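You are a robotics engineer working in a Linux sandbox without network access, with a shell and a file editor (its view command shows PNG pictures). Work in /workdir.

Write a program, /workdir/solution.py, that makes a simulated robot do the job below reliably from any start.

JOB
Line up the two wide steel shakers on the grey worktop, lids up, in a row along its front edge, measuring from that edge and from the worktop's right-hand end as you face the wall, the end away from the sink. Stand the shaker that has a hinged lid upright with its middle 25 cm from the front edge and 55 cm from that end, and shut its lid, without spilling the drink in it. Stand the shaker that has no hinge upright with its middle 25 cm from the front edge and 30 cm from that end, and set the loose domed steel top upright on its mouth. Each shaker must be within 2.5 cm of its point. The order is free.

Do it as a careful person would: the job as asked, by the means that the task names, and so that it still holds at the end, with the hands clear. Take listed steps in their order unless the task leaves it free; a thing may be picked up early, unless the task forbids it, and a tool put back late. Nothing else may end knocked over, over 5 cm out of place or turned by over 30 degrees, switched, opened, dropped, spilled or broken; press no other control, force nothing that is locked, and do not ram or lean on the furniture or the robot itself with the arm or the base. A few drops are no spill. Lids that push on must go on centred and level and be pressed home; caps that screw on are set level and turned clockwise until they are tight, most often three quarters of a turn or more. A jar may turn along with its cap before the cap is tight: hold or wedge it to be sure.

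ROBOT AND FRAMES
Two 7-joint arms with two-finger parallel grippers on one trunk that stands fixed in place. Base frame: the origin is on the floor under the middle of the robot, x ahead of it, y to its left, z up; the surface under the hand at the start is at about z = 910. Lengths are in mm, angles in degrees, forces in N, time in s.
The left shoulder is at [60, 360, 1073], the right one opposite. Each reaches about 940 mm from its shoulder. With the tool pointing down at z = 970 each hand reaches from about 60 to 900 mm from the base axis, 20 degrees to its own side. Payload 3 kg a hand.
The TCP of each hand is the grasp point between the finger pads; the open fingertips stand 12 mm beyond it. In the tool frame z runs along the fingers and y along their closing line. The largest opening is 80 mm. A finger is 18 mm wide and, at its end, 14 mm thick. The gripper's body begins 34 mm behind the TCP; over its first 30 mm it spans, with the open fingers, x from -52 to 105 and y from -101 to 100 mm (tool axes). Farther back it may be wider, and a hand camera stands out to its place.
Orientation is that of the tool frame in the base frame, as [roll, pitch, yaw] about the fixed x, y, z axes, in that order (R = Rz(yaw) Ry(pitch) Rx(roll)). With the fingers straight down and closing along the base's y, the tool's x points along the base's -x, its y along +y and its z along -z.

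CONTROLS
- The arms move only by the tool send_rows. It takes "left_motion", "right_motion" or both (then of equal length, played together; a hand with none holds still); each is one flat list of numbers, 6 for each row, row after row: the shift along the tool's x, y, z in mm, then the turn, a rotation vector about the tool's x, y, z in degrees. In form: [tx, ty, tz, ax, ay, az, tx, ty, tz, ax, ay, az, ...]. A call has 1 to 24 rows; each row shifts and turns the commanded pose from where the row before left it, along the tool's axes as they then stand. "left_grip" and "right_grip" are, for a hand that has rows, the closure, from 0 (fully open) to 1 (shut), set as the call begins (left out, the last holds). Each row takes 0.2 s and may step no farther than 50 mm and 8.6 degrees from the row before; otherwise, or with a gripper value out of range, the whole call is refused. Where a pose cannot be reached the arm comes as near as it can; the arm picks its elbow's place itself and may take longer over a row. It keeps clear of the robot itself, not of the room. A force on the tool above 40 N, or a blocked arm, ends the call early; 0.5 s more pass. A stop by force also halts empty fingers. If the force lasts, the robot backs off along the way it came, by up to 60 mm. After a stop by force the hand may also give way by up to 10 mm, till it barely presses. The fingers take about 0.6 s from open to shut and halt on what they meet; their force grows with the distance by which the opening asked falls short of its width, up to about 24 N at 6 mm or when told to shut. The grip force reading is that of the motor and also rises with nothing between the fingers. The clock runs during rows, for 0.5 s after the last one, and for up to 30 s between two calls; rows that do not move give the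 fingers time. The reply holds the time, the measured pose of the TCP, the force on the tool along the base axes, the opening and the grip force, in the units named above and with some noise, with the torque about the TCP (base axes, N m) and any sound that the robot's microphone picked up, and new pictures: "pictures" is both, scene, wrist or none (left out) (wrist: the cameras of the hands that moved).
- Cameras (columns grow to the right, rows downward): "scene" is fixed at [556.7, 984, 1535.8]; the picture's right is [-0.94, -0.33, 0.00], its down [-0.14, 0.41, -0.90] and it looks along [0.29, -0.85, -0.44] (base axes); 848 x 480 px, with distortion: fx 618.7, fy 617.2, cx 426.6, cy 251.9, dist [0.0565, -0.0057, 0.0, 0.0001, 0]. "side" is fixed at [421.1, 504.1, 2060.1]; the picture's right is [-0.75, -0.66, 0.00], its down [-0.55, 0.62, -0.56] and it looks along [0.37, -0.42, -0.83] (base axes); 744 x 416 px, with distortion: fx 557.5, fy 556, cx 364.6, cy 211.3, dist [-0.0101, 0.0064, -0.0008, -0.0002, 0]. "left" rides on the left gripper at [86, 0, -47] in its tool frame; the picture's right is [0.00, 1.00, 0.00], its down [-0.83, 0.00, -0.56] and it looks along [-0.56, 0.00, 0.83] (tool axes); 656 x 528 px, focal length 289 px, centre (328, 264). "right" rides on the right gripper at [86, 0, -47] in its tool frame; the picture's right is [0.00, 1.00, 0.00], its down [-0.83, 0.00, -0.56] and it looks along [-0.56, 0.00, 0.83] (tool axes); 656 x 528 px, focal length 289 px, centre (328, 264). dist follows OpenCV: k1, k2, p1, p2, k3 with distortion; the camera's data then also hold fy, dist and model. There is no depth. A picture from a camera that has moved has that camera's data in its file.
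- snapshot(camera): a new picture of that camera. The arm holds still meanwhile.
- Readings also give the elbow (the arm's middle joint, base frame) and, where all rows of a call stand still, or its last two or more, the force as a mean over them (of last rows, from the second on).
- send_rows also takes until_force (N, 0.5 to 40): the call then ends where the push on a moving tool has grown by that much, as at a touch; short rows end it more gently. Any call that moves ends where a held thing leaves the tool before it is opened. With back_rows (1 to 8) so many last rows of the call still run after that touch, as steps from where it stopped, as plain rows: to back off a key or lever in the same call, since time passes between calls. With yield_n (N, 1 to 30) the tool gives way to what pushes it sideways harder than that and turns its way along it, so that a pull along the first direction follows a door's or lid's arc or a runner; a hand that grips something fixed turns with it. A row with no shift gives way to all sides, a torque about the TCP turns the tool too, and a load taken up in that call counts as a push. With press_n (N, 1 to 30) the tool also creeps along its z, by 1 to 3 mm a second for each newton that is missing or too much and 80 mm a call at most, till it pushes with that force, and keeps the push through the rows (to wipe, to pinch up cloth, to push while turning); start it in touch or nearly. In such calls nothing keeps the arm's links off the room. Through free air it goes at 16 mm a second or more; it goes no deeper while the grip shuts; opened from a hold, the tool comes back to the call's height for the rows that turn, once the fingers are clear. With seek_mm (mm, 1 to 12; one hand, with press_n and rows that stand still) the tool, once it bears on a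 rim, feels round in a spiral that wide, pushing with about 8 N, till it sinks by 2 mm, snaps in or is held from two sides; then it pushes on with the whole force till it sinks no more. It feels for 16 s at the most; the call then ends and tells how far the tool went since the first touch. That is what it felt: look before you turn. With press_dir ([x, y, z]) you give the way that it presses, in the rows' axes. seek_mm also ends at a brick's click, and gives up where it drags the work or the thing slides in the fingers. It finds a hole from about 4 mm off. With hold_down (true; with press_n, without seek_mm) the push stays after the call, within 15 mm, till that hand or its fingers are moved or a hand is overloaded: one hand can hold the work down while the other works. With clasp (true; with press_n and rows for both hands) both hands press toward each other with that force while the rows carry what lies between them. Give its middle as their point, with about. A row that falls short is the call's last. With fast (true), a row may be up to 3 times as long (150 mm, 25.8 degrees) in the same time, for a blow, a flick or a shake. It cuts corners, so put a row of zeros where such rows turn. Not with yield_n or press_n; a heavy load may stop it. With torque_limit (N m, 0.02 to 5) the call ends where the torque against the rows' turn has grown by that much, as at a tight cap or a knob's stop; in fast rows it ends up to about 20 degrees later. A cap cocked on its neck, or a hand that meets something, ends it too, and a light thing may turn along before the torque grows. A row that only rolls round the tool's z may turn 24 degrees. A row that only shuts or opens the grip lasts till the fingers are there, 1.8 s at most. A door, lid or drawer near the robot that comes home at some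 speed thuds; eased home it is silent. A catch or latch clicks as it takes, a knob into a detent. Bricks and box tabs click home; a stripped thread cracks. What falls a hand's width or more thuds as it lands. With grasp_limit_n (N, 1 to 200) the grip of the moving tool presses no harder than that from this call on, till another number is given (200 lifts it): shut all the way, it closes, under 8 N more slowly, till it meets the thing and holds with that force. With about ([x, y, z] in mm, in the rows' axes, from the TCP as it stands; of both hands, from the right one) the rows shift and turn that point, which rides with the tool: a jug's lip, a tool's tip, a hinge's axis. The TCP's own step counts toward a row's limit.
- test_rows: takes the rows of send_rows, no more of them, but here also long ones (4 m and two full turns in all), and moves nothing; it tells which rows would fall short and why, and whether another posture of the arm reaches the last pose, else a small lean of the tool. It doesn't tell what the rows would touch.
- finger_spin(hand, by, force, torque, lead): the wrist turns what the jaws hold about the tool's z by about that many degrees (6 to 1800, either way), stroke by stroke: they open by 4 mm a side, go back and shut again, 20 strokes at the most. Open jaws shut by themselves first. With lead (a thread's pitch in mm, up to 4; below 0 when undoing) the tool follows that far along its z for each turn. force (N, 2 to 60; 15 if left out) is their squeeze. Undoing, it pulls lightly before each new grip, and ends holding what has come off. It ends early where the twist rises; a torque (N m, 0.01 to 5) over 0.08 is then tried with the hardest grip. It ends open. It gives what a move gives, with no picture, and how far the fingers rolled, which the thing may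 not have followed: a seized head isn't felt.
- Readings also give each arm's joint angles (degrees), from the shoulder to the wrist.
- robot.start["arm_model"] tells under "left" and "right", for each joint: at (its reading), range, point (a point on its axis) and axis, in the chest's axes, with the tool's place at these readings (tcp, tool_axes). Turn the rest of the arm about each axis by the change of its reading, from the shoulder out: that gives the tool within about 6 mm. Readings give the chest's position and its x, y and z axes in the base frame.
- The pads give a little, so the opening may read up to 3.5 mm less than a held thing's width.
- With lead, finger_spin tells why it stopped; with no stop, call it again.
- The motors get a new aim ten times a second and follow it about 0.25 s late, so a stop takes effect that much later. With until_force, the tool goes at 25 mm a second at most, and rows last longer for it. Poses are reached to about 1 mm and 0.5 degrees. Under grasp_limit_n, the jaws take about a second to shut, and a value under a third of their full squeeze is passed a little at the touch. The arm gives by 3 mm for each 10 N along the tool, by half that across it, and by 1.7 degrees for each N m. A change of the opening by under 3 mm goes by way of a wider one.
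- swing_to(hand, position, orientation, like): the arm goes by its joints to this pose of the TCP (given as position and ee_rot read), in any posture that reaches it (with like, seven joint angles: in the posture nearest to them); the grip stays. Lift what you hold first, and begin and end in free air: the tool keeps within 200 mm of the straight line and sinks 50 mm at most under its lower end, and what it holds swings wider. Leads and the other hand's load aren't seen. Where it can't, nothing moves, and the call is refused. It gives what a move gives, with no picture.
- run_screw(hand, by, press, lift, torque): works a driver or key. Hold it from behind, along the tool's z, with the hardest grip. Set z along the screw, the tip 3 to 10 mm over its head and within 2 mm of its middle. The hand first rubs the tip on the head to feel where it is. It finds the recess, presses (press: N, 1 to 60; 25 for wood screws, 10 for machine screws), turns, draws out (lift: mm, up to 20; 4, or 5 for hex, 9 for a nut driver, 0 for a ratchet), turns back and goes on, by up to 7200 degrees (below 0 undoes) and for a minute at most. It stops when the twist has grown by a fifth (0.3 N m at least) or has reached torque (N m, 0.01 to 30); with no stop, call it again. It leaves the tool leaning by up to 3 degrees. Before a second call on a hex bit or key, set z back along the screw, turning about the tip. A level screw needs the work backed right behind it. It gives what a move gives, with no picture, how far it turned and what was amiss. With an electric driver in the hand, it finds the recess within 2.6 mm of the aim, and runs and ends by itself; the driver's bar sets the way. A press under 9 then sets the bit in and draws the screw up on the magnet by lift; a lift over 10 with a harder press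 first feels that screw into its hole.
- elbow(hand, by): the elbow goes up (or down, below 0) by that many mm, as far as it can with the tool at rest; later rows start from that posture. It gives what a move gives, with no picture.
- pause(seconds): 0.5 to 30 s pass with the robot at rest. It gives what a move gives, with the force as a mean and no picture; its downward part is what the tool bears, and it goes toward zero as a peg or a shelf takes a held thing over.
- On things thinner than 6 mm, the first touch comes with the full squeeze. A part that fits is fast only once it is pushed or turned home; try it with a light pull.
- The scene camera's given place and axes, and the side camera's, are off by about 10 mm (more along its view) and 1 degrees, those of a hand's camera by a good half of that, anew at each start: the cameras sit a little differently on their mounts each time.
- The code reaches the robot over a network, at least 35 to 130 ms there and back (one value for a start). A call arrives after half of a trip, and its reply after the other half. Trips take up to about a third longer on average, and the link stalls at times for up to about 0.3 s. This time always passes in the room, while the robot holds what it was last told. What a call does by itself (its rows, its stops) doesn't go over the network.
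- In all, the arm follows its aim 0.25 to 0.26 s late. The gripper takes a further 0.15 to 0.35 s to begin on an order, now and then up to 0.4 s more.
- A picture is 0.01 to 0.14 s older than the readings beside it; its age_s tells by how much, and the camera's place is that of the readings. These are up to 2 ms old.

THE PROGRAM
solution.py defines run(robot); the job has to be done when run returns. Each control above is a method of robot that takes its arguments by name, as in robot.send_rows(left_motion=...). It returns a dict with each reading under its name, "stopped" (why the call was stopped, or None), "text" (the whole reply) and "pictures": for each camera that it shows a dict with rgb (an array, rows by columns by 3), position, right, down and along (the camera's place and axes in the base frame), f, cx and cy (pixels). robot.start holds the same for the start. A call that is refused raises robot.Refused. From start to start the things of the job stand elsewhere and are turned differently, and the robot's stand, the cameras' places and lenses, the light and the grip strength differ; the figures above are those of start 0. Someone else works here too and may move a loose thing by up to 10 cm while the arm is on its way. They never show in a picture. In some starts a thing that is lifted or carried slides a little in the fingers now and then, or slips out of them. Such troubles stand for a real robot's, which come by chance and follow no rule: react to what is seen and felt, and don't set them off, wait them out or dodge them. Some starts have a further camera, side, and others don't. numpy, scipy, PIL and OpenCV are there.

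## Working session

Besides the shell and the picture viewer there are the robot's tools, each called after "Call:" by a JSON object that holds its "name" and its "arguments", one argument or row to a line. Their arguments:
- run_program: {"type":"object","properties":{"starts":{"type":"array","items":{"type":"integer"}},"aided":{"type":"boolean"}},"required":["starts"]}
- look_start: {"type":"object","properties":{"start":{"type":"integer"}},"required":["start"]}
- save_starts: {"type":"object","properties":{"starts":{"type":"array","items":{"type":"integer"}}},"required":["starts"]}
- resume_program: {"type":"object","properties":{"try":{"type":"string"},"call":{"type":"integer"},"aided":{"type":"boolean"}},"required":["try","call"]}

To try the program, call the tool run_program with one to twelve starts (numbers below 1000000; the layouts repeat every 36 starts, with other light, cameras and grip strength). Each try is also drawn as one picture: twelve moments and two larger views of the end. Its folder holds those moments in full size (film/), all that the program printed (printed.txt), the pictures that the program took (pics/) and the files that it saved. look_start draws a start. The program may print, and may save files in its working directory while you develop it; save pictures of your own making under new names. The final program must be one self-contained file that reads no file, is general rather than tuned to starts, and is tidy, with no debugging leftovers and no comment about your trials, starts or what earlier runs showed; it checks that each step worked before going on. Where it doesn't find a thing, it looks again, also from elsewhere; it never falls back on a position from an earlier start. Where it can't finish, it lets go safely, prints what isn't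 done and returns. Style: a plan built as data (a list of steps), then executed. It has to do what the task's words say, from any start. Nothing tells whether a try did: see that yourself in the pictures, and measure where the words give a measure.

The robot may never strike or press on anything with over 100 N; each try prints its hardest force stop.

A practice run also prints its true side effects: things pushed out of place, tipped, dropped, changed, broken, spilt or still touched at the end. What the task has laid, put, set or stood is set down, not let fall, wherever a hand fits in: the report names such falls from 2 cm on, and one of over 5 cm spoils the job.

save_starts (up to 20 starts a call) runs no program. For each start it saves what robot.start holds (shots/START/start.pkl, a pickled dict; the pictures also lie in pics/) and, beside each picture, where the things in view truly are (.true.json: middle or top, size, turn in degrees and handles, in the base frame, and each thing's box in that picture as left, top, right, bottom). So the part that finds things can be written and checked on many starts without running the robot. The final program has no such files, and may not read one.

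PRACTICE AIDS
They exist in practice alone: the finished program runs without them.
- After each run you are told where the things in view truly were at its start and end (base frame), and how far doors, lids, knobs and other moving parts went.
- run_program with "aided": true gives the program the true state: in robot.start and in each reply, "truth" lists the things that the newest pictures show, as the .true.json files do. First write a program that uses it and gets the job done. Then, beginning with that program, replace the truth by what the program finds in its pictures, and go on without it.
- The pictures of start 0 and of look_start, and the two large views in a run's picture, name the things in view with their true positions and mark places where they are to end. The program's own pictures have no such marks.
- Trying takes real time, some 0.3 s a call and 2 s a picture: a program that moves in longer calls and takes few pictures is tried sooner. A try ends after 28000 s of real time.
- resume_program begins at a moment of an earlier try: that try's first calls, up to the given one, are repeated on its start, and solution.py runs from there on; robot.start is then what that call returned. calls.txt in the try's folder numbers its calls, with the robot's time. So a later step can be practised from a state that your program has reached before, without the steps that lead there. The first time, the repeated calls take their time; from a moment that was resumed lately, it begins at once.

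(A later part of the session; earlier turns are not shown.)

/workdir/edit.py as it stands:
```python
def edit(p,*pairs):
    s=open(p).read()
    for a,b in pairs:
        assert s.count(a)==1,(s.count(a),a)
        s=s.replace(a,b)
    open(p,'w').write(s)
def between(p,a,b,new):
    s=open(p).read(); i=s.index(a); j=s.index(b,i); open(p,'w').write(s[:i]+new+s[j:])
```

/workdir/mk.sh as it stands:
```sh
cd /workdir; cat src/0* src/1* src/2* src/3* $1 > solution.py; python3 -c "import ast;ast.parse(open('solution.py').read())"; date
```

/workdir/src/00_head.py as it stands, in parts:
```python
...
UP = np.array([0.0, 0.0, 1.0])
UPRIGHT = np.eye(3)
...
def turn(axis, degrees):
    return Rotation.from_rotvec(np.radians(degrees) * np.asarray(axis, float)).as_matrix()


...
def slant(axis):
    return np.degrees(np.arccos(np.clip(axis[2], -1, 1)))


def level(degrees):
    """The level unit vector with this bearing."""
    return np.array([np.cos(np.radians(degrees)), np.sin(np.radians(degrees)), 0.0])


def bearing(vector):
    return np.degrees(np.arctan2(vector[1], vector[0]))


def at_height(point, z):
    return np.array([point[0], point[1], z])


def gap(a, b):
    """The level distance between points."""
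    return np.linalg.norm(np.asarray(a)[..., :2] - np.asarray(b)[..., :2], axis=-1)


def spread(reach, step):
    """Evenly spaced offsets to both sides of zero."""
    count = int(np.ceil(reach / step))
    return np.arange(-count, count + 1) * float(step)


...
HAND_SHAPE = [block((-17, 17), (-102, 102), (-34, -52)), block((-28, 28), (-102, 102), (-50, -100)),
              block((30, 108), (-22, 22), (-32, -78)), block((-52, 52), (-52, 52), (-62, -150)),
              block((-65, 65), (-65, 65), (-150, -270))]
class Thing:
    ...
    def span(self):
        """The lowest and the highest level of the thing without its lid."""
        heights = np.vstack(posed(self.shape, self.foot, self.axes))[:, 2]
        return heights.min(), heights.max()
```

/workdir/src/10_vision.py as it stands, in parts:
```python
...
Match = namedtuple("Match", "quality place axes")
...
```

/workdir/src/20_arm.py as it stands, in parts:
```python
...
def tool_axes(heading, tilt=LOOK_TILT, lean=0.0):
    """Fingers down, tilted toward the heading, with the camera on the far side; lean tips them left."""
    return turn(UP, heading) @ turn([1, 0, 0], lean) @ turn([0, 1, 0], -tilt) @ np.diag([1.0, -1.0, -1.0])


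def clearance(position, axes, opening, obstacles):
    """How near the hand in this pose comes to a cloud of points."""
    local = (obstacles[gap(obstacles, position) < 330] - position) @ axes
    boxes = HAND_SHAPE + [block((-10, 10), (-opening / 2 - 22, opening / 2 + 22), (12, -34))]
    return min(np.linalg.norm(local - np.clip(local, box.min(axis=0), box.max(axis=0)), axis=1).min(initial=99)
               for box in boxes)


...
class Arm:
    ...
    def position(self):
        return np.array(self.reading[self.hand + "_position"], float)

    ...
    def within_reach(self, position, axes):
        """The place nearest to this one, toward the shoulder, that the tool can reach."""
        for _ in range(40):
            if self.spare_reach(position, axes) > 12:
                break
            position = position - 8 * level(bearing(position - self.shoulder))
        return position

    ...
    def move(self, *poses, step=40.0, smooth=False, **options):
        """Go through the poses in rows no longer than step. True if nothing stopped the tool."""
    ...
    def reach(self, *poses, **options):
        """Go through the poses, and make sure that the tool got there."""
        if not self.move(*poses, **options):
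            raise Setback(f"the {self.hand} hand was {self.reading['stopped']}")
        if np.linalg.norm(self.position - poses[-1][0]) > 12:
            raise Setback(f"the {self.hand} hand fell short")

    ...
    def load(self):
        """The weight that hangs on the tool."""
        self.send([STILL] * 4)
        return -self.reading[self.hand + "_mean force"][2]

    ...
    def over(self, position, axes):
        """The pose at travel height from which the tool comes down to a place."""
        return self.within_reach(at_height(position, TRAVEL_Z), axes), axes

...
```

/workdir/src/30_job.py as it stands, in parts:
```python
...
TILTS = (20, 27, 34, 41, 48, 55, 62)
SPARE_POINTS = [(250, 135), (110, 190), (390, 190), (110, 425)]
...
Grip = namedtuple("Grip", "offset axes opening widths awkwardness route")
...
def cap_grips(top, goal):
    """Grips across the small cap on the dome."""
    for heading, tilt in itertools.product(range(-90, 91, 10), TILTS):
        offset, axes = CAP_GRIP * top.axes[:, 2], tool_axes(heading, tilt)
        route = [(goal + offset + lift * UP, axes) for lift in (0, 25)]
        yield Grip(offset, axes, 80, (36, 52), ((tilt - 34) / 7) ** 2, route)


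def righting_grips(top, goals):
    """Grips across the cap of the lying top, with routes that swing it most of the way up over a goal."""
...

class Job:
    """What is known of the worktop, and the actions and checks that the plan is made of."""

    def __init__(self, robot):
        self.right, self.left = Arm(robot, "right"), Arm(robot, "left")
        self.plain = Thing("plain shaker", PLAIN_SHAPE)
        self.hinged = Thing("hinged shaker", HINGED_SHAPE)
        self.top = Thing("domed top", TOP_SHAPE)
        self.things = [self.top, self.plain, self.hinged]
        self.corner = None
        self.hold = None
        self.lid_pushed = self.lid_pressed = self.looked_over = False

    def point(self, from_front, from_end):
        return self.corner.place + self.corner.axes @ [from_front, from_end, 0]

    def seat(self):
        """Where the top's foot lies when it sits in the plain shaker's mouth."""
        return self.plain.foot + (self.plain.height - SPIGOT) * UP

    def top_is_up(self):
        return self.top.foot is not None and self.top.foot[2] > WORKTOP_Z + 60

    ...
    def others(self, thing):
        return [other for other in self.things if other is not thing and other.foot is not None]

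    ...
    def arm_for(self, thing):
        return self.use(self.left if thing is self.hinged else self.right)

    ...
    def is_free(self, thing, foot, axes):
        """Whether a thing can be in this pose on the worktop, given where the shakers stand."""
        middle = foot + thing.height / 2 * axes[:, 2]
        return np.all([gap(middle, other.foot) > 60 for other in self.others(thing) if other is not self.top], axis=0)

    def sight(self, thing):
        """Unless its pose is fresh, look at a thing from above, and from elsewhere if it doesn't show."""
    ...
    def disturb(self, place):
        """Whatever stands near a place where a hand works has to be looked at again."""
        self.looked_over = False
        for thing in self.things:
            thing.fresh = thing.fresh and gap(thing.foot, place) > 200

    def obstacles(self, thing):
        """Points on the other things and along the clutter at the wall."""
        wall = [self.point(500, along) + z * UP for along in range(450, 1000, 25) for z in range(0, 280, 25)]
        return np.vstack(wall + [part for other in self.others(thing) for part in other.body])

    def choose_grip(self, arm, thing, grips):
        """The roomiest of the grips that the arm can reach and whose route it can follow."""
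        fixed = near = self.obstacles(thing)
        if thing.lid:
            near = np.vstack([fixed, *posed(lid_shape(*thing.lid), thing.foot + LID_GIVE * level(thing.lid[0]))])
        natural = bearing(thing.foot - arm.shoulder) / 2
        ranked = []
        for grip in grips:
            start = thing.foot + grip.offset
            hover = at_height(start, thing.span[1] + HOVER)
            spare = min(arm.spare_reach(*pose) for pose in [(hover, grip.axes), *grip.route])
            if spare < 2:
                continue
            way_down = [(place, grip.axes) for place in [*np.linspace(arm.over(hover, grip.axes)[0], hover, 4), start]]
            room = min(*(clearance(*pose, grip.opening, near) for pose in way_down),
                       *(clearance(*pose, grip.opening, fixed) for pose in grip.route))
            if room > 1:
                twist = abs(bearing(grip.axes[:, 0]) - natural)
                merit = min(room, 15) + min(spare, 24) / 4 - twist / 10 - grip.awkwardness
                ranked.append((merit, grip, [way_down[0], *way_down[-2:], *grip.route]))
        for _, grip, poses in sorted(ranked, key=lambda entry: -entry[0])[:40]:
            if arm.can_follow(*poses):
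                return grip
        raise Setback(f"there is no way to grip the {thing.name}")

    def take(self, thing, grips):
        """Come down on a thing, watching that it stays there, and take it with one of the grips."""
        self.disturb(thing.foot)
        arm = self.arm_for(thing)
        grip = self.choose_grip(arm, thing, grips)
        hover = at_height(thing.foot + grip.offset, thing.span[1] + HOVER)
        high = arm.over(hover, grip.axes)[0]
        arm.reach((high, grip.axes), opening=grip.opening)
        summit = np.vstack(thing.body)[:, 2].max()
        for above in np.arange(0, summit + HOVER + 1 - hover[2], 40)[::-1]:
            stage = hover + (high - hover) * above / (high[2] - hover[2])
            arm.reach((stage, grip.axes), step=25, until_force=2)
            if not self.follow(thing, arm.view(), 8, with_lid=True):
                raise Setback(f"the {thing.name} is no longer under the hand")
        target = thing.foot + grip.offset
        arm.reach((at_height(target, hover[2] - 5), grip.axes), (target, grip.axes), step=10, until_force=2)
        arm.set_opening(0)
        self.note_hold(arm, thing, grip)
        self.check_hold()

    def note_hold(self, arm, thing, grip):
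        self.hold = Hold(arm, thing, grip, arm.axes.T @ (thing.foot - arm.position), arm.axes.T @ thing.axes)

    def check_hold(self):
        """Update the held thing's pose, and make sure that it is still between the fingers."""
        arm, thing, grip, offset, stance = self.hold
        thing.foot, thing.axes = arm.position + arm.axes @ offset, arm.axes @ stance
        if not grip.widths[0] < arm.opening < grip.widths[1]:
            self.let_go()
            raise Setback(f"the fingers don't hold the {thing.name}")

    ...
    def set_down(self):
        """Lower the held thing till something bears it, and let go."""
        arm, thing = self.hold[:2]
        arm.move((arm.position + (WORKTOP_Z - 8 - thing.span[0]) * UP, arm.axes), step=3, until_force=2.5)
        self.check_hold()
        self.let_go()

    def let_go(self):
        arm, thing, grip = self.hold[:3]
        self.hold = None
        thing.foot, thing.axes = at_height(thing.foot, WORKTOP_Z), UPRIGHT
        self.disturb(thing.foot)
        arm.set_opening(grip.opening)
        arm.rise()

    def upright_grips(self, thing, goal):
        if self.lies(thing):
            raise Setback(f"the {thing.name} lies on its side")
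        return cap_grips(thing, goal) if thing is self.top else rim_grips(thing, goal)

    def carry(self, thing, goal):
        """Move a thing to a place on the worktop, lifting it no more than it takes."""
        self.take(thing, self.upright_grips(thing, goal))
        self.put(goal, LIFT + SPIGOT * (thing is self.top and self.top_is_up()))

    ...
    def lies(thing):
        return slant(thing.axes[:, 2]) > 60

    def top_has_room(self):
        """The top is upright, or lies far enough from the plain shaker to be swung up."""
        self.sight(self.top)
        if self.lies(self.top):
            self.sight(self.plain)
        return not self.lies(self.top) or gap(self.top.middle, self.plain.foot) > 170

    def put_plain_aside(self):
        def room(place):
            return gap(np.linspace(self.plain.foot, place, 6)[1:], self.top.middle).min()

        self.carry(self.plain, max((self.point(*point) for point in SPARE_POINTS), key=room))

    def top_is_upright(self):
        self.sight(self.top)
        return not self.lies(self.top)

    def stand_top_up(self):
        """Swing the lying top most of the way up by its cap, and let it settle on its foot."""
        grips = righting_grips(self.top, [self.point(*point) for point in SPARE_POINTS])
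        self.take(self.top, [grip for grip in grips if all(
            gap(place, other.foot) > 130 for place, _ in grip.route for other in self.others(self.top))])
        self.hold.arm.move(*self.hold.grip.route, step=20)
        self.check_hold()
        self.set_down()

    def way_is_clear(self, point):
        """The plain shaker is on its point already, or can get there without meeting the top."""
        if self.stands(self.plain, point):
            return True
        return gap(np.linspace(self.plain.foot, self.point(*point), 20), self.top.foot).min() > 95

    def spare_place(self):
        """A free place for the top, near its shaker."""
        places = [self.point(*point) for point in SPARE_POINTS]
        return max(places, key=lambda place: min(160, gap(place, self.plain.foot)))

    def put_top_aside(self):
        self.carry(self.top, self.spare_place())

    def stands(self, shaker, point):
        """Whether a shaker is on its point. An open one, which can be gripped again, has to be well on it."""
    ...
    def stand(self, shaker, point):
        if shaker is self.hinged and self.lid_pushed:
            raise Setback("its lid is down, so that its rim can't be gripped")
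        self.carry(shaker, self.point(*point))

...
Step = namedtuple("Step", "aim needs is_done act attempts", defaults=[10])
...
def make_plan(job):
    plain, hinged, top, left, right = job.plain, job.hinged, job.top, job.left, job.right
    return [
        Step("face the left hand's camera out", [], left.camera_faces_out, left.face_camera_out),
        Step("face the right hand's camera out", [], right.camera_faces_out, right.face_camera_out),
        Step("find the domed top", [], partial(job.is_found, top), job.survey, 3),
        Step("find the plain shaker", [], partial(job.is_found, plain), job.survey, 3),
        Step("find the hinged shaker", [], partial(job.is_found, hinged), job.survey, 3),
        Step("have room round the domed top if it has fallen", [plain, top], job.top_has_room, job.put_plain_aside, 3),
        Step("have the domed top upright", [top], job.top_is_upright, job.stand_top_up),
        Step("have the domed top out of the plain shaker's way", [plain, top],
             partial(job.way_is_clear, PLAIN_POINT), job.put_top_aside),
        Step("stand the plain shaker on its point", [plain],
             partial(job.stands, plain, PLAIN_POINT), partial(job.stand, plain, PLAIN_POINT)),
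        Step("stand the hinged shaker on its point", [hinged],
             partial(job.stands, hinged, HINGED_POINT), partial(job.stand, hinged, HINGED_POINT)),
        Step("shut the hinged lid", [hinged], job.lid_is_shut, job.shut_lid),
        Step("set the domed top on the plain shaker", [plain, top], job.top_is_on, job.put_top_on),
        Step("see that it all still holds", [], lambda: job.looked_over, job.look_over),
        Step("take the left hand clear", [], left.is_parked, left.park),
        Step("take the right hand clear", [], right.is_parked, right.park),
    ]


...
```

View /workdir/pics/z.png

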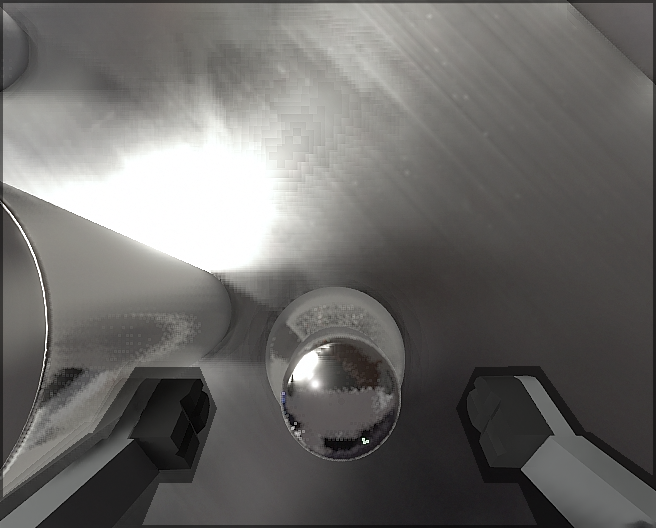

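```bash
cd /workdir && python3 - <<'E'
from edit import *
p='src/30_job.py'
edit(p,
('''class Job:
''','''def raking_grips(top, away):
    """Places for the shut fingertips beyond the lying top, with routes that draw it nearer."""
    bulge = top.foot + 20 * top.axes[:, 2]
    for heading, tilt in itertools.product(away + spread(40, 10), TILTS[:5]):
        axes = tool_axes(heading, tilt)
        z = top.span[1] + 3 - (np.vstack(HAND_SHAPE) @ axes.T)[:, 2].min()
        route = [(at_height(bulge + beyond * level(heading), z), axes) for beyond in np.linspace(55, -135, 6)]
        yield Grip(route[0][0] - top.foot, axes, 0, None, tilt / 3 + abs(heading - away) / 10, route)


class Job:
'''),
('self.lid_pushed = self.lid_pressed = self.looked_over = False','self.lid_pushed = self.lid_pressed = self.top_is_stuck = self.looked_over = False'),
('''        """Whether a thing can be in this pose on the worktop, given where the shakers stand."""
        middle = foot + thing.height / 2 * axes[:, 2]
        return np.all([gap(middle, other.foot) > 60 for other in self.others(thing) if other is not self.top], axis=0)
''','''        """Whether a thing in this pose would be on the worktop, and not where a shaker stands."""
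        middle = foot + thing.height / 2 * axes[:, 2]
        apart = [gap(middle, other.foot) > 60 for other in self.others(thing) if other is not self.top]
        return np.all([((middle - self.corner.place) @ self.corner.axes).min(axis=-1) > 0, *apart], axis=0)
'''),
('''            way_down = [(place, grip.axes) for place in [*np.linspace(arm.over(hover, grip.axes)[0], hover, 4), start]]
            room = min(*(clearance(*pose, grip.opening, near) for pose in way_down),
''','''            high = arm.over(hover, grip.axes)[0]
            way_down = [*np.linspace(high, hover, 6), *np.linspace(start, hover, 5, endpoint=False)]
            room = min(*(clearance(place, grip.axes, grip.opening, near) for place in way_down),
'''),
('''[way_down[0], *way_down[-2:], *grip.route]))
        for _, grip, poses in sorted(ranked, key=lambda entry: -entry[0])[:40]:
            if arm.can_follow(*poses):
                return grip
''','''[high, hover, start]))
        for _, grip, places in sorted(ranked, key=lambda entry: -entry[0])[:40]:
            if arm.can_follow(*[(place, grip.axes) for place in places], *grip.route):
                return grip
        self.top_is_stuck |= thing is self.top
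'''),
('''        self.note_hold(arm, thing, grip)
        self.check_hold()
''','''        self.note_hold(arm, thing, grip)
        self.check_hold()
        self.top_is_stuck &= thing is not self.top
'''),
('''        if self.stands(self.plain, point):
            return True
''','''        if self.top_is_stuck or self.stands(self.plain, point):
            return not self.top_is_stuck
'''),
)
between(p,'    def top_has_room(self):','    def way_is_clear','''    def top_has_room(self):
        """A top that no grip fits needs the plain shaker out of the way."""
        self.sight(self.top)
        return not self.top_is_stuck or self.top_is_up() or gap(self.top.middle, self.plain.foot) > 170

    def put_plain_aside(self):
        def room(place):
            return gap(np.linspace(self.plain.foot, place, 6)[1:], self.top.middle).min()

        self.sight(self.plain)
        self.carry(self.plain, max((self.point(*point) for point in SPARE_POINTS), key=room))

    def clear_of_shakers(self, grips):
        """The grips whose routes keep the top away from the shakers."""
        feet = [shaker.foot for shaker in self.others(self.top)]
        return [grip for grip in grips if all(gap(place, foot) > 130 for place, _ in grip.route for foot in feet)]

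    def top_is_in_reach(self):
        self.sight(self.top)
        return not (self.top_is_stuck and self.lies(self.top) and gap(self.top.middle, self.right.shoulder) > 690)

    def rake_top_nearer(self):
        top, arm = self.top, self.arm_for(self.top)
        grip = self.choose_grip(arm, top, self.clear_of_shakers(raking_grips(top, bearing(top.foot - arm.shoulder))))
        start, end = grip.route[0], grip.route[-1]
        self.disturb(top.foot)
        arm.reach(arm.over(*start), opening=0)
        arm.move((start[0] + 40 * UP, grip.axes), start, step=25, until_force=2)
        arm.move(end, step=10, until_force=12)
        top.foot, self.top_is_stuck = arm.position, False

    def top_is_upright(self):
        self.sight(self.top)
        return not self.lies(self.top)

    def stand_top_up(self):
        """Swing the lying top most of the way up by its cap, and let it settle on its foot."""
        goals = [self.point(*point) for point in SPARE_POINTS]
        self.take(self.top, self.clear_of_shakers(righting_grips(self.top, goals)))
        self.hold.arm.move(*self.hold.grip.route, step=20)
        self.check_hold()
        self.set_down()

''')
edit(p,('''        Step("have room round the domed top if it has fallen", [plain, top], job.top_has_room, job.put_plain_aside, 3),
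''','''        Step("have room round the domed top", [plain, top], job.top_has_room, job.put_plain_aside, 5),
        Step("have the domed top within reach", [top], job.top_is_in_reach, job.rake_top_nearer, 5),
'''))
E
cat > t18.py <<'E'
from vt import *
import re
# room of the chosen top grip in the normal layouts
class A(Arm):
    def can_follow(s,*p): return bearing(p[0][1][:,0])<52
class Rb: pass
out=[]
for f in sorted(glob.glob('shots/*/start.pkl'),key=lambda f:int(f.split('/')[1]))[:36]:
    r=Rb(); r.start=pickle.load(open(f,'rb')); T={}
    for g in glob.glob(os.path.dirname(f)+'/**/*.true.json',recursive=True):
        j=json.load(open(g)); 
        for t in (j if isinstance(j,list) else j['things']): T[t['name']]=t
    if 'shaker top' not in T: print('none',f); continue
    job=Job(r); job.right=A(r,'right'); job.corner=Match(1,np.array(T['right back bar worktop']['top'])+[-308,-517,0],UPRIGHT)
    job.top.foot=at_height(T['shaker top']['centre'],910); job.plain.foot=job.point(250,300); job.hinged.foot=job.point(250,550)
    t0=time.time()
    try: g=job.choose_grip(job.right,job.top,cap_grips(job.top,job.seat()))
    except Setback as s: print(f,job.top.foot-job.plain.foot,s); continue
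    ob=job.obstacles(job.top); room=min(clearance(job.top.foot+g.offset+z*UP,g.axes,80,ob) for z in range(0,200,2))
    out.append(f"{f.split('/')[1]} {(job.top.foot-job.plain.foot)[:2]} h{bearing(g.axes[:,0]):.0f} t{slant(-g.axes[:,2]):.0f} room {room:.0f}")
print('; '.join(out),time.time()-t0)
E
python3 t18.py
```

```text
0 [ -17. -119.] h20 t34 room 19; 1 [ -42. -145.] h0 t34 room 22; 2 [  19. -147.] h20 t34 room 15; 3 [  75. -152.] h10 t34 room 20; 4 [ -34. -161.] h0 t34 room 29; 5 [ -26. -130.] h10 t34 room 16; 6 [  36. -120.] h40 t34 room 15; 7 [   6. -135.] h20 t41 room 16; 8 [ -18. -109.] h30 t34 room 19; 9 [  46. -157.] h10 t34 room 19; 10 [ -11. -116.] h20 t34 room 14; 11 [ -19. -119.] h20 t34 room 20; 12 [  55. -160.] h0 t34 room 17; 13 [ -30. -117.] h10 t34 room 14; 14 [  11. -120.] h30 t34 room 15; 15 [  -7. -119.] h20 t41 room 16; 16 [  17. -111.] h40 t34 room 14; 17 [  51. -119.] h50 t34 room 23; 18 [  -2. -131.] h20 t34 room 14; 19 [   5. -132.] h30 t34 room 27; 20 [ -51. -131.] h0 t34 room 22; 21 [ -28. -150.] h0 t34 room 17; 22 [ -19. -150.] h10 t34 room 24; 23 [   8. -148.] h20 t34 room 21; 24 [ -19. -138.] h10 t34 room 15; 25 [  -4. -121.] h30 t34 room 23; 26 [  68. -158.] h0 t34 room 15; 27 [ -23. -121.] h20 t34 room 24; 28 [ -46. -150.] h0 t34 room 29; 29 [  -9. -139.] h20 t34 room 25; 30 [ -16. -111.] h20 t34 room 12; 31 [ -33. -126.] h10 t34 room 20; 32 [ -11. -113.] h30 t34 room 18; 33 [  12. -143.] h20 t34 room 15; 34 [  43. -117.] h50 t34 room 25; 35 [   5. -109.] h40 t34 room 16 1.2199130058288574
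```

```bash
cd /workdir && python3 - <<'E'
from edit import *
p='src/30_job.py'
between(p,'    def way_is_clear','    def spare_place','''    def way_is_clear(self, point):
        """The top isn't stuck, and the plain shaker is on its point or can get there without meeting it."""
        if self.top_is_stuck:
            return False
        if self.stands(self.plain, point):
            return True
        return gap(np.linspace(self.plain.foot, self.point(*point), 20), self.top.foot).min() > 95

''')
edit(p,('            if room > 1:\n','            if room > (5 if thing is self.top else 1):\n'))
E
cat > dev/throw.py <<'E'

# ======================= practice: let the top fall so that it ends on its side
_put_top_on=Job.put_top_on
_rng=np.random.default_rng()
def _throw(self):
    if getattr(self,'thrown',0)>=3 or getattr(self,'lay',False): return _put_top_on(self)
    self.thrown=getattr(self,'thrown',0)+1
    top=self.top
    self.take(top,self.upright_grips(top,self.seat()))
    arm=self.hold.arm
    place=self.point(_rng.uniform(190,290),_rng.uniform(140,165))+115*UP
    way=_rng.uniform(0,360)
    arm.move((at_height(arm.position,place[2]+80),arm.axes),(place+80*UP,arm.axes),(place+80*UP,tool_axes(0,25)),step=30)
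    ax=turn(level(way),60)@tool_axes(0,25)
    place=arm.within_reach(place+(25*UP if slant(-ax[:,2])>70 else 0),ax)
    arm.move((at_height(place,arm.position[2]),ax),step=25); arm.move((place,ax),step=20,until_force=2)
    print('THROW',round(way))
    self.check_hold(); self.let_go()
Job.put_top_on=_throw
_lies=Job.top_is_upright
def _up(self):
    r=_lies(self)
    if not r: self.lay=True
    return r
Job.top_is_upright=_up
E
cat > th.sh <<'E'
for d in runs/$1_start*; do echo "== $d"; awk '/THROW/{f=1} f' $d/trace.txt | grep -E 'PRINT|follow_top|choose_grip|left the|spot' | sed 's/the force on the tool changed.*/FORCE/; s/  */ /g; s/follow_top //; s/the domed top/T/g; s/domed top //; s/ F \[.* w / w /; s/off \[[^]]*\]//; s/ slant / s/; s/true tilt /tt/; s/choose_grip head/G/' | awk '{k=$2 $3 $4 $5 $6 $7; if(k!=p) print; p=k}' | cut -c1-120 | head -${2:-14}; done
E
sh mk.sh "dev/throw.py dev/wrap.py"
```

```text
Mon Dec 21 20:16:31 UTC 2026
```

Call:
{"name": "run_program", "arguments": {
  "starts": [200,201,202,203,204,206,207,209],
  "aided": true
}}

```text
start 200: the program ran to its end; ended at 384 s after 163 calls; force stops 0; side effects: none; picture: runs/020_start200/film.png
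truly, at the start (base frame, mm): steel shaker middle [862.0, 200.0, 993.0], turned 0.0 degrees; right back bar worktop top [838.0, 17.0, 910.0], turned -90.0 degrees; shaker lid middle [862.0, 271.0, 1122.0], turned to 115.2 degrees (shut 0.0, open 120.0); cocktail shaker middle [770.0, -85.0, 981.0], turned 17.0 degrees; shaker top middle [729.0, -331.0, 956.0], turned -2.0 degrees
truly, at the end (base frame, mm): steel shaker middle [780.0, 49.0, 993.0], turned -3.0 degrees; right back bar worktop top [838.0, 17.0, 910.0], turned -90.0 degrees; shaker lid middle [780.0, 47.0, 1080.0], turned to -0.0 degrees (shut 0.0, open 120.0); cocktail shaker middle [780.0, -200.0, 981.0], turned 21.0 degrees; shaker top middle [779.0, -199.0, 1088.0], turned -106.0 degrees
truly, parts that move: shaker lid turns from 0 (shut) to 120 (open) degrees: 115.2 at the start, -0 to 116 on the way, -0 at the end; spray bottle trigger turns from 0 (shut) to 20 (open) degrees: -0 at the start, -0 to -0 on the way, -0 at the end; back bar cupboard door turns from 0 (shut) to 94 (open) degrees: 0 at the start, 0 to 0 on the way, 0 at the end
stand the plain shaker on its point: the plain shaker is no longer under the hand
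THROW 175
set the domed top on the plain shaker: the fingers don't hold the domed top
THROW 200
set the domed top on the plain shaker: the fingers don't hold the domed top
THROW 275
set the domed top on the plain shaker: the fingers don't hold the domed top

start 201: the program ran to its end; ended at 307 s after 130 calls; force stops 0; side effects: none; picture: runs/020_start201/film.png
truly, at the start (base frame, mm): steel shaker middle [922.0, 250.0, 993.0], turned 0.0 degrees; right back bar worktop top [888.0, 67.0, 910.0], turned -90.0 degrees; shaker lid middle [922.0, 321.0, 1122.0], turned to 115.2 degrees (shut 0.0, open 120.0); cocktail shaker middle [758.0, -37.0, 981.0], turned 49.0 degrees; shaker top middle [802.0, -300.0, 956.0], turned 0.0 degrees
truly, at the end (base frame, mm): steel shaker middle [830.0, 103.0, 993.0], turned -5.0 degrees; right back bar worktop top [888.0, 67.0, 910.0], turned -90.0 degrees; shaker lid middle [830.0, 101.0, 1080.0], turned to -0.0 degrees (shut 0.0, open 120.0); cocktail shaker middle [828.0, -147.0, 981.0], turned 52.0 degrees; shaker top middle [828.0, -147.0, 1088.0], turned 15.0 degrees
truly, parts that move: shaker lid turns from 0 (shut) to 120 (open) degrees: 115.2 at the start, -0 to 115.8 on the way, -0 at the end; spray bottle trigger turns from 0 (shut) to 20 (open) degrees: -0 at the start, -0 to -0 on the way, -0 at the end
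stand the plain shaker on its point: the plain shaker is no longer under the hand
THROW 78
have the domed top upright: the right hand was stopped in row 10 (right hand): the force on the tool changed by as much as was asked; the commanded pose now lies on the row's line, as far along as the tool got

start 202: the program ran to its end; ended at 412 s after 146 calls; force stops 0; side effects: cocktail shaker lid was dropped, not set down; picture: runs/020_start202/film.png
truly, at the start (base frame, mm): steel shaker middle [881.0, 150.0, 993.0], turned 0.0 degrees; right back bar worktop top [838.0, -33.0, 910.0], turned -90.0 degrees; shaker lid middle [881.0, 221.0, 1122.0], turned to 115.2 degrees (shut 0.0, open 120.0); cocktail shaker middle [741.0, -119.0, 981.0], turned -105.0 degrees; shaker top middle [761.0, -400.0, 956.0], turned 0.0 degrees
truly, at the end (base frame, mm): steel shaker middle [782.0, -2.0, 993.0], turned -3.0 degrees; right back bar worktop top [838.0, -33.0, 910.0], turned -90.0 degrees; shaker lid middle [782.0, -4.0, 1080.0], turned to -0.0 degrees (shut 0.0, open 120.0); cocktail shaker middle [780.0, -251.0, 981.0], turned -102.0 degrees; shaker top middle [740.0, -294.0, 943.0], turned -98.0 degrees
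truly, parts that move: shaker lid turns from 0 (shut) to 120 (open) degrees: 115.2 at the start, -0 to 115.2 on the way, -0 at the end; spray bottle trigger turns from 0 (shut) to 20 (open) degrees: -0 at the start, -0 to -0 on the way, -0 at the end
stand the plain shaker on its point: the plain shaker is no longer under the hand
THROW 68
have room round the domed top: the domed top is not where it was
Not done: find the domed top
Not done: have room round the domed top
Not done: have the domed top within reach
Not done: have the domed top upright
Not done: have the domed top out of the plain shaker's way
Not done: set the domed top on the plain shaker

start 203: the program ran to its end; ended at 434 s after 175 calls; force stops 0; side effects: none; picture: runs/020_start203/film.png
truly, at the start (base frame, mm): steel shaker middle [915.0, 203.0, 993.0], turned 4.0 degrees; right back bar worktop top [838.0, 17.0, 910.0], turned -90.0 degrees; shaker lid middle [910.0, 274.0, 1122.0], turned to 115.2 degrees (shut 0.0, open 120.0); cocktail shaker middle [768.0, -86.0, 981.0], turned -21.0 degrees; shaker top middle [788.0, -348.0, 956.0], turned -99.0 degrees
truly, at the end (base frame, mm): steel shaker middle [780.0, 45.0, 993.0], turned 2.0 degrees; right back bar worktop top [838.0, 17.0, 910.0], turned -90.0 degrees; shaker lid middle [780.0, 43.0, 1080.0], turned to -0.0 degrees (shut 0.0, open 120.0); cocktail shaker middle [780.0, -205.0, 981.0], turned -20.0 degrees; shaker top middle [779.0, -205.0, 1088.0], turned -165.0 degrees
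truly, parts that move: shaker lid turns from 0 (shut) to 120 (open) degrees: 115.2 at the start, -0 to 115.6 on the way, -0 at the end; spray bottle trigger turns from 0 (shut) to 20 (open) degrees: -0 at the start, -0 to -0 on the way, -0 at the end
THROW 25
THROW 321
have the domed top upright: there is no way to grip the domed top

start 204: the program ran to its end; ended at 451 s after 182 calls; force stops 0; side effects: none; picture: runs/020_start204/film.png
truly, at the start (base frame, mm): steel shaker middle [884.0, 250.0, 993.0], turned 0.0 degrees; right back bar worktop top [838.0, 67.0, 910.0], turned -90.0 degrees; shaker lid middle [884.0, 321.0, 1122.0], turned to 115.2 degrees (shut 0.0, open 120.0); cocktail shaker middle [719.0, -32.0, 981.0], turned 154.0 degrees; shaker top middle [761.0, -288.0, 956.0], turned -25.0 degrees
truly, at the end (base frame, mm): steel shaker middle [781.0, 96.0, 993.0], turned -3.0 degrees; right back bar worktop top [838.0, 67.0, 910.0], turned -90.0 degrees; shaker lid middle [781.0, 94.0, 1080.0], turned to -0.0 degrees (shut 0.0, open 120.0); cocktail shaker middle [780.0, -152.0, 981.0], turned 152.0 degrees; shaker top middle [778.0, -151.0, 1088.0], turned 153.0 degrees
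truly, parts that move: shaker lid turns from 0 (shut) to 120 (open) degrees: 115.2 at the start, -0 to 115.4 on the way, -0 at the end; spray bottle trigger turns from 0 (shut) to 20 (open) degrees: -0 at the start, -0 to -0 on the way, -0 at the end; back bar cupboard door turns from 0 (shut) to 94 (open) degrees: 0 at the start, 0 to 0 on the way, 0 at the end
THROW 28
THROW 4
have the domed top upright: there is no way to grip the domed top
have room round the domed top: the domed top is not where it was

start 206: the program ran to its end; ended at 490 s after 206 calls; force stops 0; side effects: none; picture: runs/020_start206/film.png
truly, at the start (base frame, mm): steel shaker middle [897.0, 200.0, 993.0], turned 0.0 degrees; right back bar worktop top [838.0, 17.0, 910.0], turned -90.0 degrees; shaker lid middle [897.0, 271.0, 1122.0], turned to 115.2 degrees (shut 0.0, open 120.0); cocktail shaker middle [801.0, -63.0, 981.0], turned 162.0 degrees; shaker top middle [848.0, -358.0, 956.0], turned -180.0 degrees
truly, at the end (base frame, mm): steel shaker middle [779.0, 51.0, 993.0], turned -2.0 degrees; right back bar worktop top [838.0, 17.0, 910.0], turned -90.0 degrees; shaker lid middle [779.0, 49.0, 1080.0], turned to -0.0 degrees (shut 0.0, open 120.0); cocktail shaker middle [780.0, -202.0, 981.0], turned 167.0 degrees; shaker top middle [682.0, -285.0, 943.0], turned 73.0 degrees
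truly, parts that move: shaker lid turns from 0 (shut) to 120 (open) degrees: 115.2 at the start, -0 to 115.4 on the way, -0 at the end; spray bottle trigger turns from 0 (shut) to 20 (open) degrees: -0 at the start, -0 to -0 on the way, -0 at the end; glasswasher start button slides from 0 (shut) to 2 (open) mm: -0 at the start, -0 to -0 on the way, -0 at the end
THROW 54
have the domed top upright: there is no way to grip the domed top
have the domed top upright: the domed top is no longer under the hand
have the domed top upright: the domed top is no longer under the hand
have the domed top upright: the domed top is no longer under the hand
have the domed top upright: the domed top is no longer under the hand
have the domed top upright: the domed top is no longer under the hand
have the domed top upright: the domed top is no longer under the hand
have the domed top upright: the domed top is no longer under the hand
have the domed top upright: the domed top is no longer under the hand
have the domed top upright: the domed top is no longer under the hand
stand the plain shaker on its point: the plain shaker is no longer under the hand
set the domed top on the plain shaker: the domed top lies on its side
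set the domed top on the plain shaker: the domed top lies on its side
set the domed top on the plain shaker: the domed top lies on its side
set the domed top on the plain shaker: the domed top lies on its side
set the domed top on the plain shaker: the domed top lies on its side
set the domed top on the plain shaker: the domed top lies on its side
set the domed top on the plain shaker: the domed top lies on its side
set the domed top on the plain shaker: the domed top lies on its side
set the domed top on the plain shaker: the domed top lies on its side
Not done: have the domed top upright
Not done: set the domed top on the plain shaker

start 207: the program ran to its end; ended at 298 s after 138 calls; force stops 0; side effects: none; picture: runs/020_start207/film.png
truly, at the start (base frame, mm): steel shaker middle [860.0, 150.0, 993.0], turned 0.0 degrees; right back bar worktop top [838.0, -33.0, 910.0], turned -90.0 degrees; shaker lid middle [860.0, 221.0, 1122.0], turned to 115.2 degrees (shut 0.0, open 120.0); cocktail shaker middle [770.0, -130.0, 981.0], turned 22.0 degrees; shaker top middle [757.0, -371.0, 956.0], turned -68.0 degrees
truly, at the end (base frame, mm): steel shaker middle [780.0, -2.0, 993.0], turned -15.0 degrees; right back bar worktop top [838.0, -33.0, 910.0], turned -90.0 degrees; shaker lid middle [779.0, -3.0, 1080.0], turned to -0.0 degrees (shut 0.0, open 120.0); cocktail shaker middle [779.0, -249.0, 981.0], turned 22.0 degrees; shaker top middle [777.0, -249.0, 1088.0], turned -96.0 degrees
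truly, parts that move: shaker lid turns from 0 (shut) to 120 (open) degrees: 115.2 at the start, -0 to 120 on the way, -0 at the end; spray bottle trigger turns from 0 (shut) to 20 (open) degrees: -0 at the start, -0 to -0 on the way, -0 at the end
THROW 30
have the domed top upright: the fingers don't hold the domed top

start 209: the program ran to its end; ended at 446 s after 180 calls; force stops 0; side effects: cocktail shaker lid was dropped, not set down; picture: runs/020_start209/film.png
truly, at the start (base frame, mm): steel shaker middle [899.0, 250.0, 993.0], turned 0.0 degrees; right back bar worktop top [838.0, 67.0, 910.0], turned -90.0 degrees; shaker lid middle [899.0, 321.0, 1122.0], turned to 115.2 degrees (shut 0.0, open 120.0); cocktail shaker middle [769.0, -30.0, 981.0], turned -34.0 degrees; shaker top middle [771.0, -289.0, 956.0], turned -122.0 degrees
truly, at the end (base frame, mm): steel shaker middle [783.0, 98.0, 993.0], turned -6.0 degrees; right back bar worktop top [838.0, 67.0, 910.0], turned -90.0 degrees; shaker lid middle [783.0, 96.0, 1080.0], turned to -0.0 degrees (shut 0.0, open 120.0); cocktail shaker middle [780.0, -149.0, 981.0], turned -30.0 degrees; shaker top middle [784.0, -310.0, 944.0], turned -88.0 degrees
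truly, parts that move: shaker lid turns from 0 (shut) to 120 (open) degrees: 115.2 at the start, -0 to 116 on the way, -0 at the end; spray bottle trigger turns from 0 (shut) to 20 (open) degrees: -0 at the start, -0 to -0 on the way, -0 at the end
he right hand was stopped in row 10 (right hand): the force on the tool changed by as much as was asked; the commanded pose now lies on the row's line, as far along as the tool got
have the domed top upright: the right hand was stopped in row 9 (right hand): the force on the tool changed by as much as was asked; the commanded pose now lies on the row's line, as far along as the tool got
have the domed top upright: the right hand was stopped in row 9 (right hand): the force on the tool changed by as much as was asked; the commanded pose now lies on the row's line, as far along as the tool got
have the domed top upright: the right hand was stopped in row 9 (right hand): the force on the tool changed by as much as was asked; the commanded pose now lies on the row's line, as far along as the tool got
have the domed top upright: the right hand was stopped in row 9 (right hand): the force on the tool changed by as much as was asked; the commanded pose now lies on the row's line, as far along as the tool got
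have the domed top upright: the right hand was stopped in row 9 (right hand): the force on the tool changed by as much as was asked; the commanded pose now lies on the row's line, as far along as the tool got
have the domed top upright: the right hand was stopped in row 9 (right hand): the force on the tool changed by as much as was asked; the commanded pose now lies on the row's line, as far along as the tool got
have the domed top upright: the right hand was stopped in row 10 (right hand): the force on the tool changed by as much as was asked; the commanded pose now lies on the row's line, as far along as the tool got
have the domed top upright: the right hand was stopped in row 10 (right hand): the force on the tool changed by as much as was asked; the commanded pose now lies on the row's line, as far along as the tool got
set the domed top on the plain shaker: the domed top lies on its side
set the domed top on the plain shaker: the domed top lies on its side
set the domed top on the plain shaker: the domed top lies on its side
set the domed top on the plain shaker: the domed top lies on its side
set the domed top on the plain shaker: the domed top lies on its side
set the domed top on the plain shaker: the domed top lies on its side
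set the domed top on the plain shaker: the domed top lies on its side
set the domed top on the plain shaker: the domed top lies on its side
Not done: have the domed top upright
Not done: set the domed top on the plain shaker
```

```bash
cd /workdir && sh th.sh 020 13
```

```text
== runs/020_start200
 187.7 PRINT THROW 175
 192.5 PRINT set T on the plain shaker: the fingers don't hold T
 195.0 True [ 737.1 -418.8 910. ] s0.0 ERR [-0.9 -0.8 0.2] tt0 way 0
 198.3 G 0 tilt 34  end [ 780. -199.9 1139. ] 0 34
 218.2 move r 11 [752.2, -347.6, 1105.0] [-180. -25. 0.] w 0.0 stopped in row 11 (right hand): the held thing left the t
 223.6 PRINT THROW 200
 228.2 PRINT set T on the plain shaker: the fingers don't hold T
 230.6 True [ 778.8 -443.4 910. ] s0.0 ERR [-1.2 -1.4 0.2] tt0 way 0
 230.6 G 0 tilt 34  end [ 780. -199.9 1139. ] 0 34
 262.3 PRINT THROW 275
 268.8 True [ 691. -354.6 955.8] s104.0 ERR [-0.6 -2.8 0.6] tt104 way -173
 268.8 G 7 tilt 48  end [ 638. -310. 1005.] -45 45
 308.8 True [ 644.3 -316.8 910. ] s0.0 ERR [-1.7 -0.8 0.2] tt0 way 0
== runs/020_start201
 190.5 PRINT THROW 78
 197.6 True [ 726.9 -297.8 955.8] s104.0 ERR [-1.8 -0. 0.6] tt104 way -9
 197.6 G -9 tilt 10  end [ 828. -313. 1005.] 0 62
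 221.0 PRINT have T upright: the right hand was stopped in row 10 (right hand): FORCE
 226.3 True [ 727.2 -299.1 955.8] s104.0 ERR [-2.5 -0.2 1.6] tt104 way -9
 226.3 G -9 tilt 10  end [ 828. -313. 1005.] 0 62
 257.8 True [ 809.8 -315.7 910. ] s0.0 ERR [-2.2 0.3 0.2] tt0 way 0
 260.8 G 0 tilt 34  end [ 828.2 -147.5 1139. ] 0 34
 296.8 True [ 825.6 -145.8 1042. ] s0.0 ERR [-2.4 1.2 0.2] tt0 way 0
 298.2 True [ 825.5 -146. 1042. ] s0.0 ERR [-2.5 1. 0.2] tt0 way 0
== runs/020_start202
 194.0 PRINT THROW 68
 201.1 False [ 642.6 -370.8 910. ] s0.0 ERR [-97.4 -76.8 13.2] tt104 way 0
 209.8 PRINT have room round T: T is not where it was
 229.5 spot None corner [ 530. -550. 910.] 0.75 0.0
 411.5 PRINT Not done: find T
 411.5 PRINT Not done: have room round T
 411.5 PRINT Not done: have T within reach
 411.5 PRINT Not done: have T upright
 411.5 PRINT Not done: have T out of the plain shaker's way
 411.5 PRINT Not done: set T on the plain shaker
== runs/020_start203
 181.8 PRINT THROW 25
 189.2 True [ 748.2 -293.3 910. ] s0.0 ERR [ 1.2 -3.3 0.2] tt0 way 0
 197.8 G 30 tilt 48  end [ 781.2 -204.6 1139. ] 30 48
 223.5 PRINT THROW 321
 230.2 True [ 860.6 -237.7 955.8] s104.0 ERR [ 1.5 -5.3 0.6] tt104 way 48
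 230.2 PRINT have T upright: there is no way to grip T
 233.0 True [ 859.7 -236.8 955.8] s104.0 ERR [ 1. -4.8 0.6] tt104 way 47
 235.6 G 7 tilt 27  end [ 634.6 -39.9 1061. ] 5 27
 272.2 True [ 860.2 -236.4 955.8] s104.0 ERR [ 1.6 -4.3 0.6] tt104 way 47
 272.2 G 9 tilt 34  end [ 739.9 -242.7 978.9] 9 34
 299.3 True [ 688.4 -240.2 955.8] s104.0 ERR [ 1. -4.3 1.6] tt104 way 31
 299.3 G 31 tilt 18  end [ 638. -314. 1005.] 30 62
 333.8 True [ 628.6 -319. 910. ] s0.0 ERR [-0.4 -4. 0.2] tt0 way 0
== runs/020_start204
 174.1 PRINT THROW 28
 181.3 True [ 700.6 -247.8 910. ] s0.0 ERR [ 1.6 -0.8 0.2] tt0 way 0
 189.9 G 0 tilt 34  end [ 781. -155.2 1139. ] 0 34
 214.3 PRINT THROW 4
 221.2 True [ 726.7 -142.7 955.8] s104.0 ERR [ 2.1 -1.4 0.6] tt104 way 173
 221.2 PRINT have T upright: there is no way to grip T
 230.2 False [ 726.7 -142.7 955.8] s104.0 ERR [ 2.1 -1.4 0.6] tt104 way 173
 238.7 PRINT have room round T: T is not where it was
 259.9 spot [ 722. -142. 955.8] s104.0 ERR [-2.2 1.8 0.6] tt104 corner [ 528. -452. 910.] 0.74 0.0
 291.4 True [ 726. -143.6 955.8] s104.0 ERR [ 1.4 -2.1 0.6] tt104 way 173
 293.6 G 8 tilt 34  end [ 914.6 -222.9 1061. ] 5 34
 327.4 True [ 726.3 -144.2 955.8] s104.0 ERR [ 1.8 -2.6 0.6] tt104 way 173
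 327.4 G -7 tilt 48  end [ 638. -262. 1005.] 0 45
== runs/020_start206
 179.8 PRINT THROW 54
 187.0 True [ 749.8 -263.8 955.8] s104.0 ERR [-0.4 3.5 0.6] tt104 way -4
 187.0 PRINT have T upright: there is no way to grip T
 189.4 True [ 749.4 -264.7 955.8] s104.0 ERR [-0.8 2.6 0.6] tt104 way -3
 191.6 G 7 tilt 27  end [ 634.6 -33.9 1061. ] 5 27
 227.6 True [ 749.7 -264.2 955.8] s104.0 ERR [-0.5 2.6 0.6] tt104 way -4
 227.6 G 8 tilt 20  end [ 635.4 -284.2 971.5] 8 20
 251.8 True [ 636.4 -283.5 955.8] s104.0 ERR [-0.7 1.3 1.6] tt104 way -0
 251.8 G -0 tilt 18  end [ 638. -308. 1005.] 0 62
 264.7 PRINT have T upright: T is no longer under the hand
 269.8 True [ 636.4 -283. 955.8] s104.0 ERR [-0.7 1.9 1.6] tt104 way -0
 269.8 G -0 tilt 18  end [ 638. -308. 1005.] 0 62
 282.8 PRINT have T upright: T is no longer under the hand
== runs/020_start207
 200.0 PRINT THROW 30
 207.3 True [ 684.3 -369.1 955.8] s104.0 ERR [-0.1 1.4 0.6] tt104 way -50
 207.3 G -50 tilt 18  end [ 639.2 -358.4 1005. ] -45 62
 231.7 move r 23 [639.6, -359.0, 1007.6] [-180. -62. -45.] w 0.1 stopped in row 23 (right hand): the held thing left the
 236.7 PRINT have T upright: the fingers don't hold T
 238.8 True [ 616. -337.3 910. ] s0.0 ERR [-0. 1.7 0.2] tt0 way 0
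 241.7 G 0 tilt 34  end [ 779.4 -247.1 1139. ] 0 34
 287.1 True [ 776.7 -247.1 1042. ] s0.0 ERR [-0.3 1.9 0.2] tt0 way 0
 288.5 True [ 777. -247.2 1042. ] s0.0 ERR [-0. 1.8 0.2] tt0 way 0
== runs/020_start209
 201.0 PRINT THROW 85
 208.3 True [ 738.2 -308.1 955.8] s104.0 ERR [-1. -1.3 0.6] tt104 way -4
 208.3 G -4 tilt 2  end [ 778. -315. 1005.] 0 62
 231.4 PRINT have T upright: the right hand was stopped in row 10 (right hand): FORCE
 236.4 True [ 738.7 -308.1 955.8] s104.0 ERR [-1.5 -1.4 0.6] tt104 way -4
 236.4 G -4 tilt 2  end [ 778. -315. 1005.] 0 62
 253.0 PRINT have T upright: the right hand was stopped in row 10 (right hand): FORCE
 258.0 True [ 738.3 -308. 955.8] s104.0 ERR [-1.9 -1.4 0.6] tt104 way -4
 258.0 G -4 tilt 2  end [ 778. -315. 1005.] 0 62
 274.5 PRINT have T upright: the right hand was stopped in row 9 (right hand): FORCE
 279.5 True [ 737.9 -308.1 955.8] s104.0 ERR [-2.4 -1.6 0.6] tt104 way -4
 279.5 G -4 tilt 2  end [ 778. -315. 1005.] 0 62
 296.1 PRINT have T upright: the right hand was stopped in row 9 (right hand): FORCE
```

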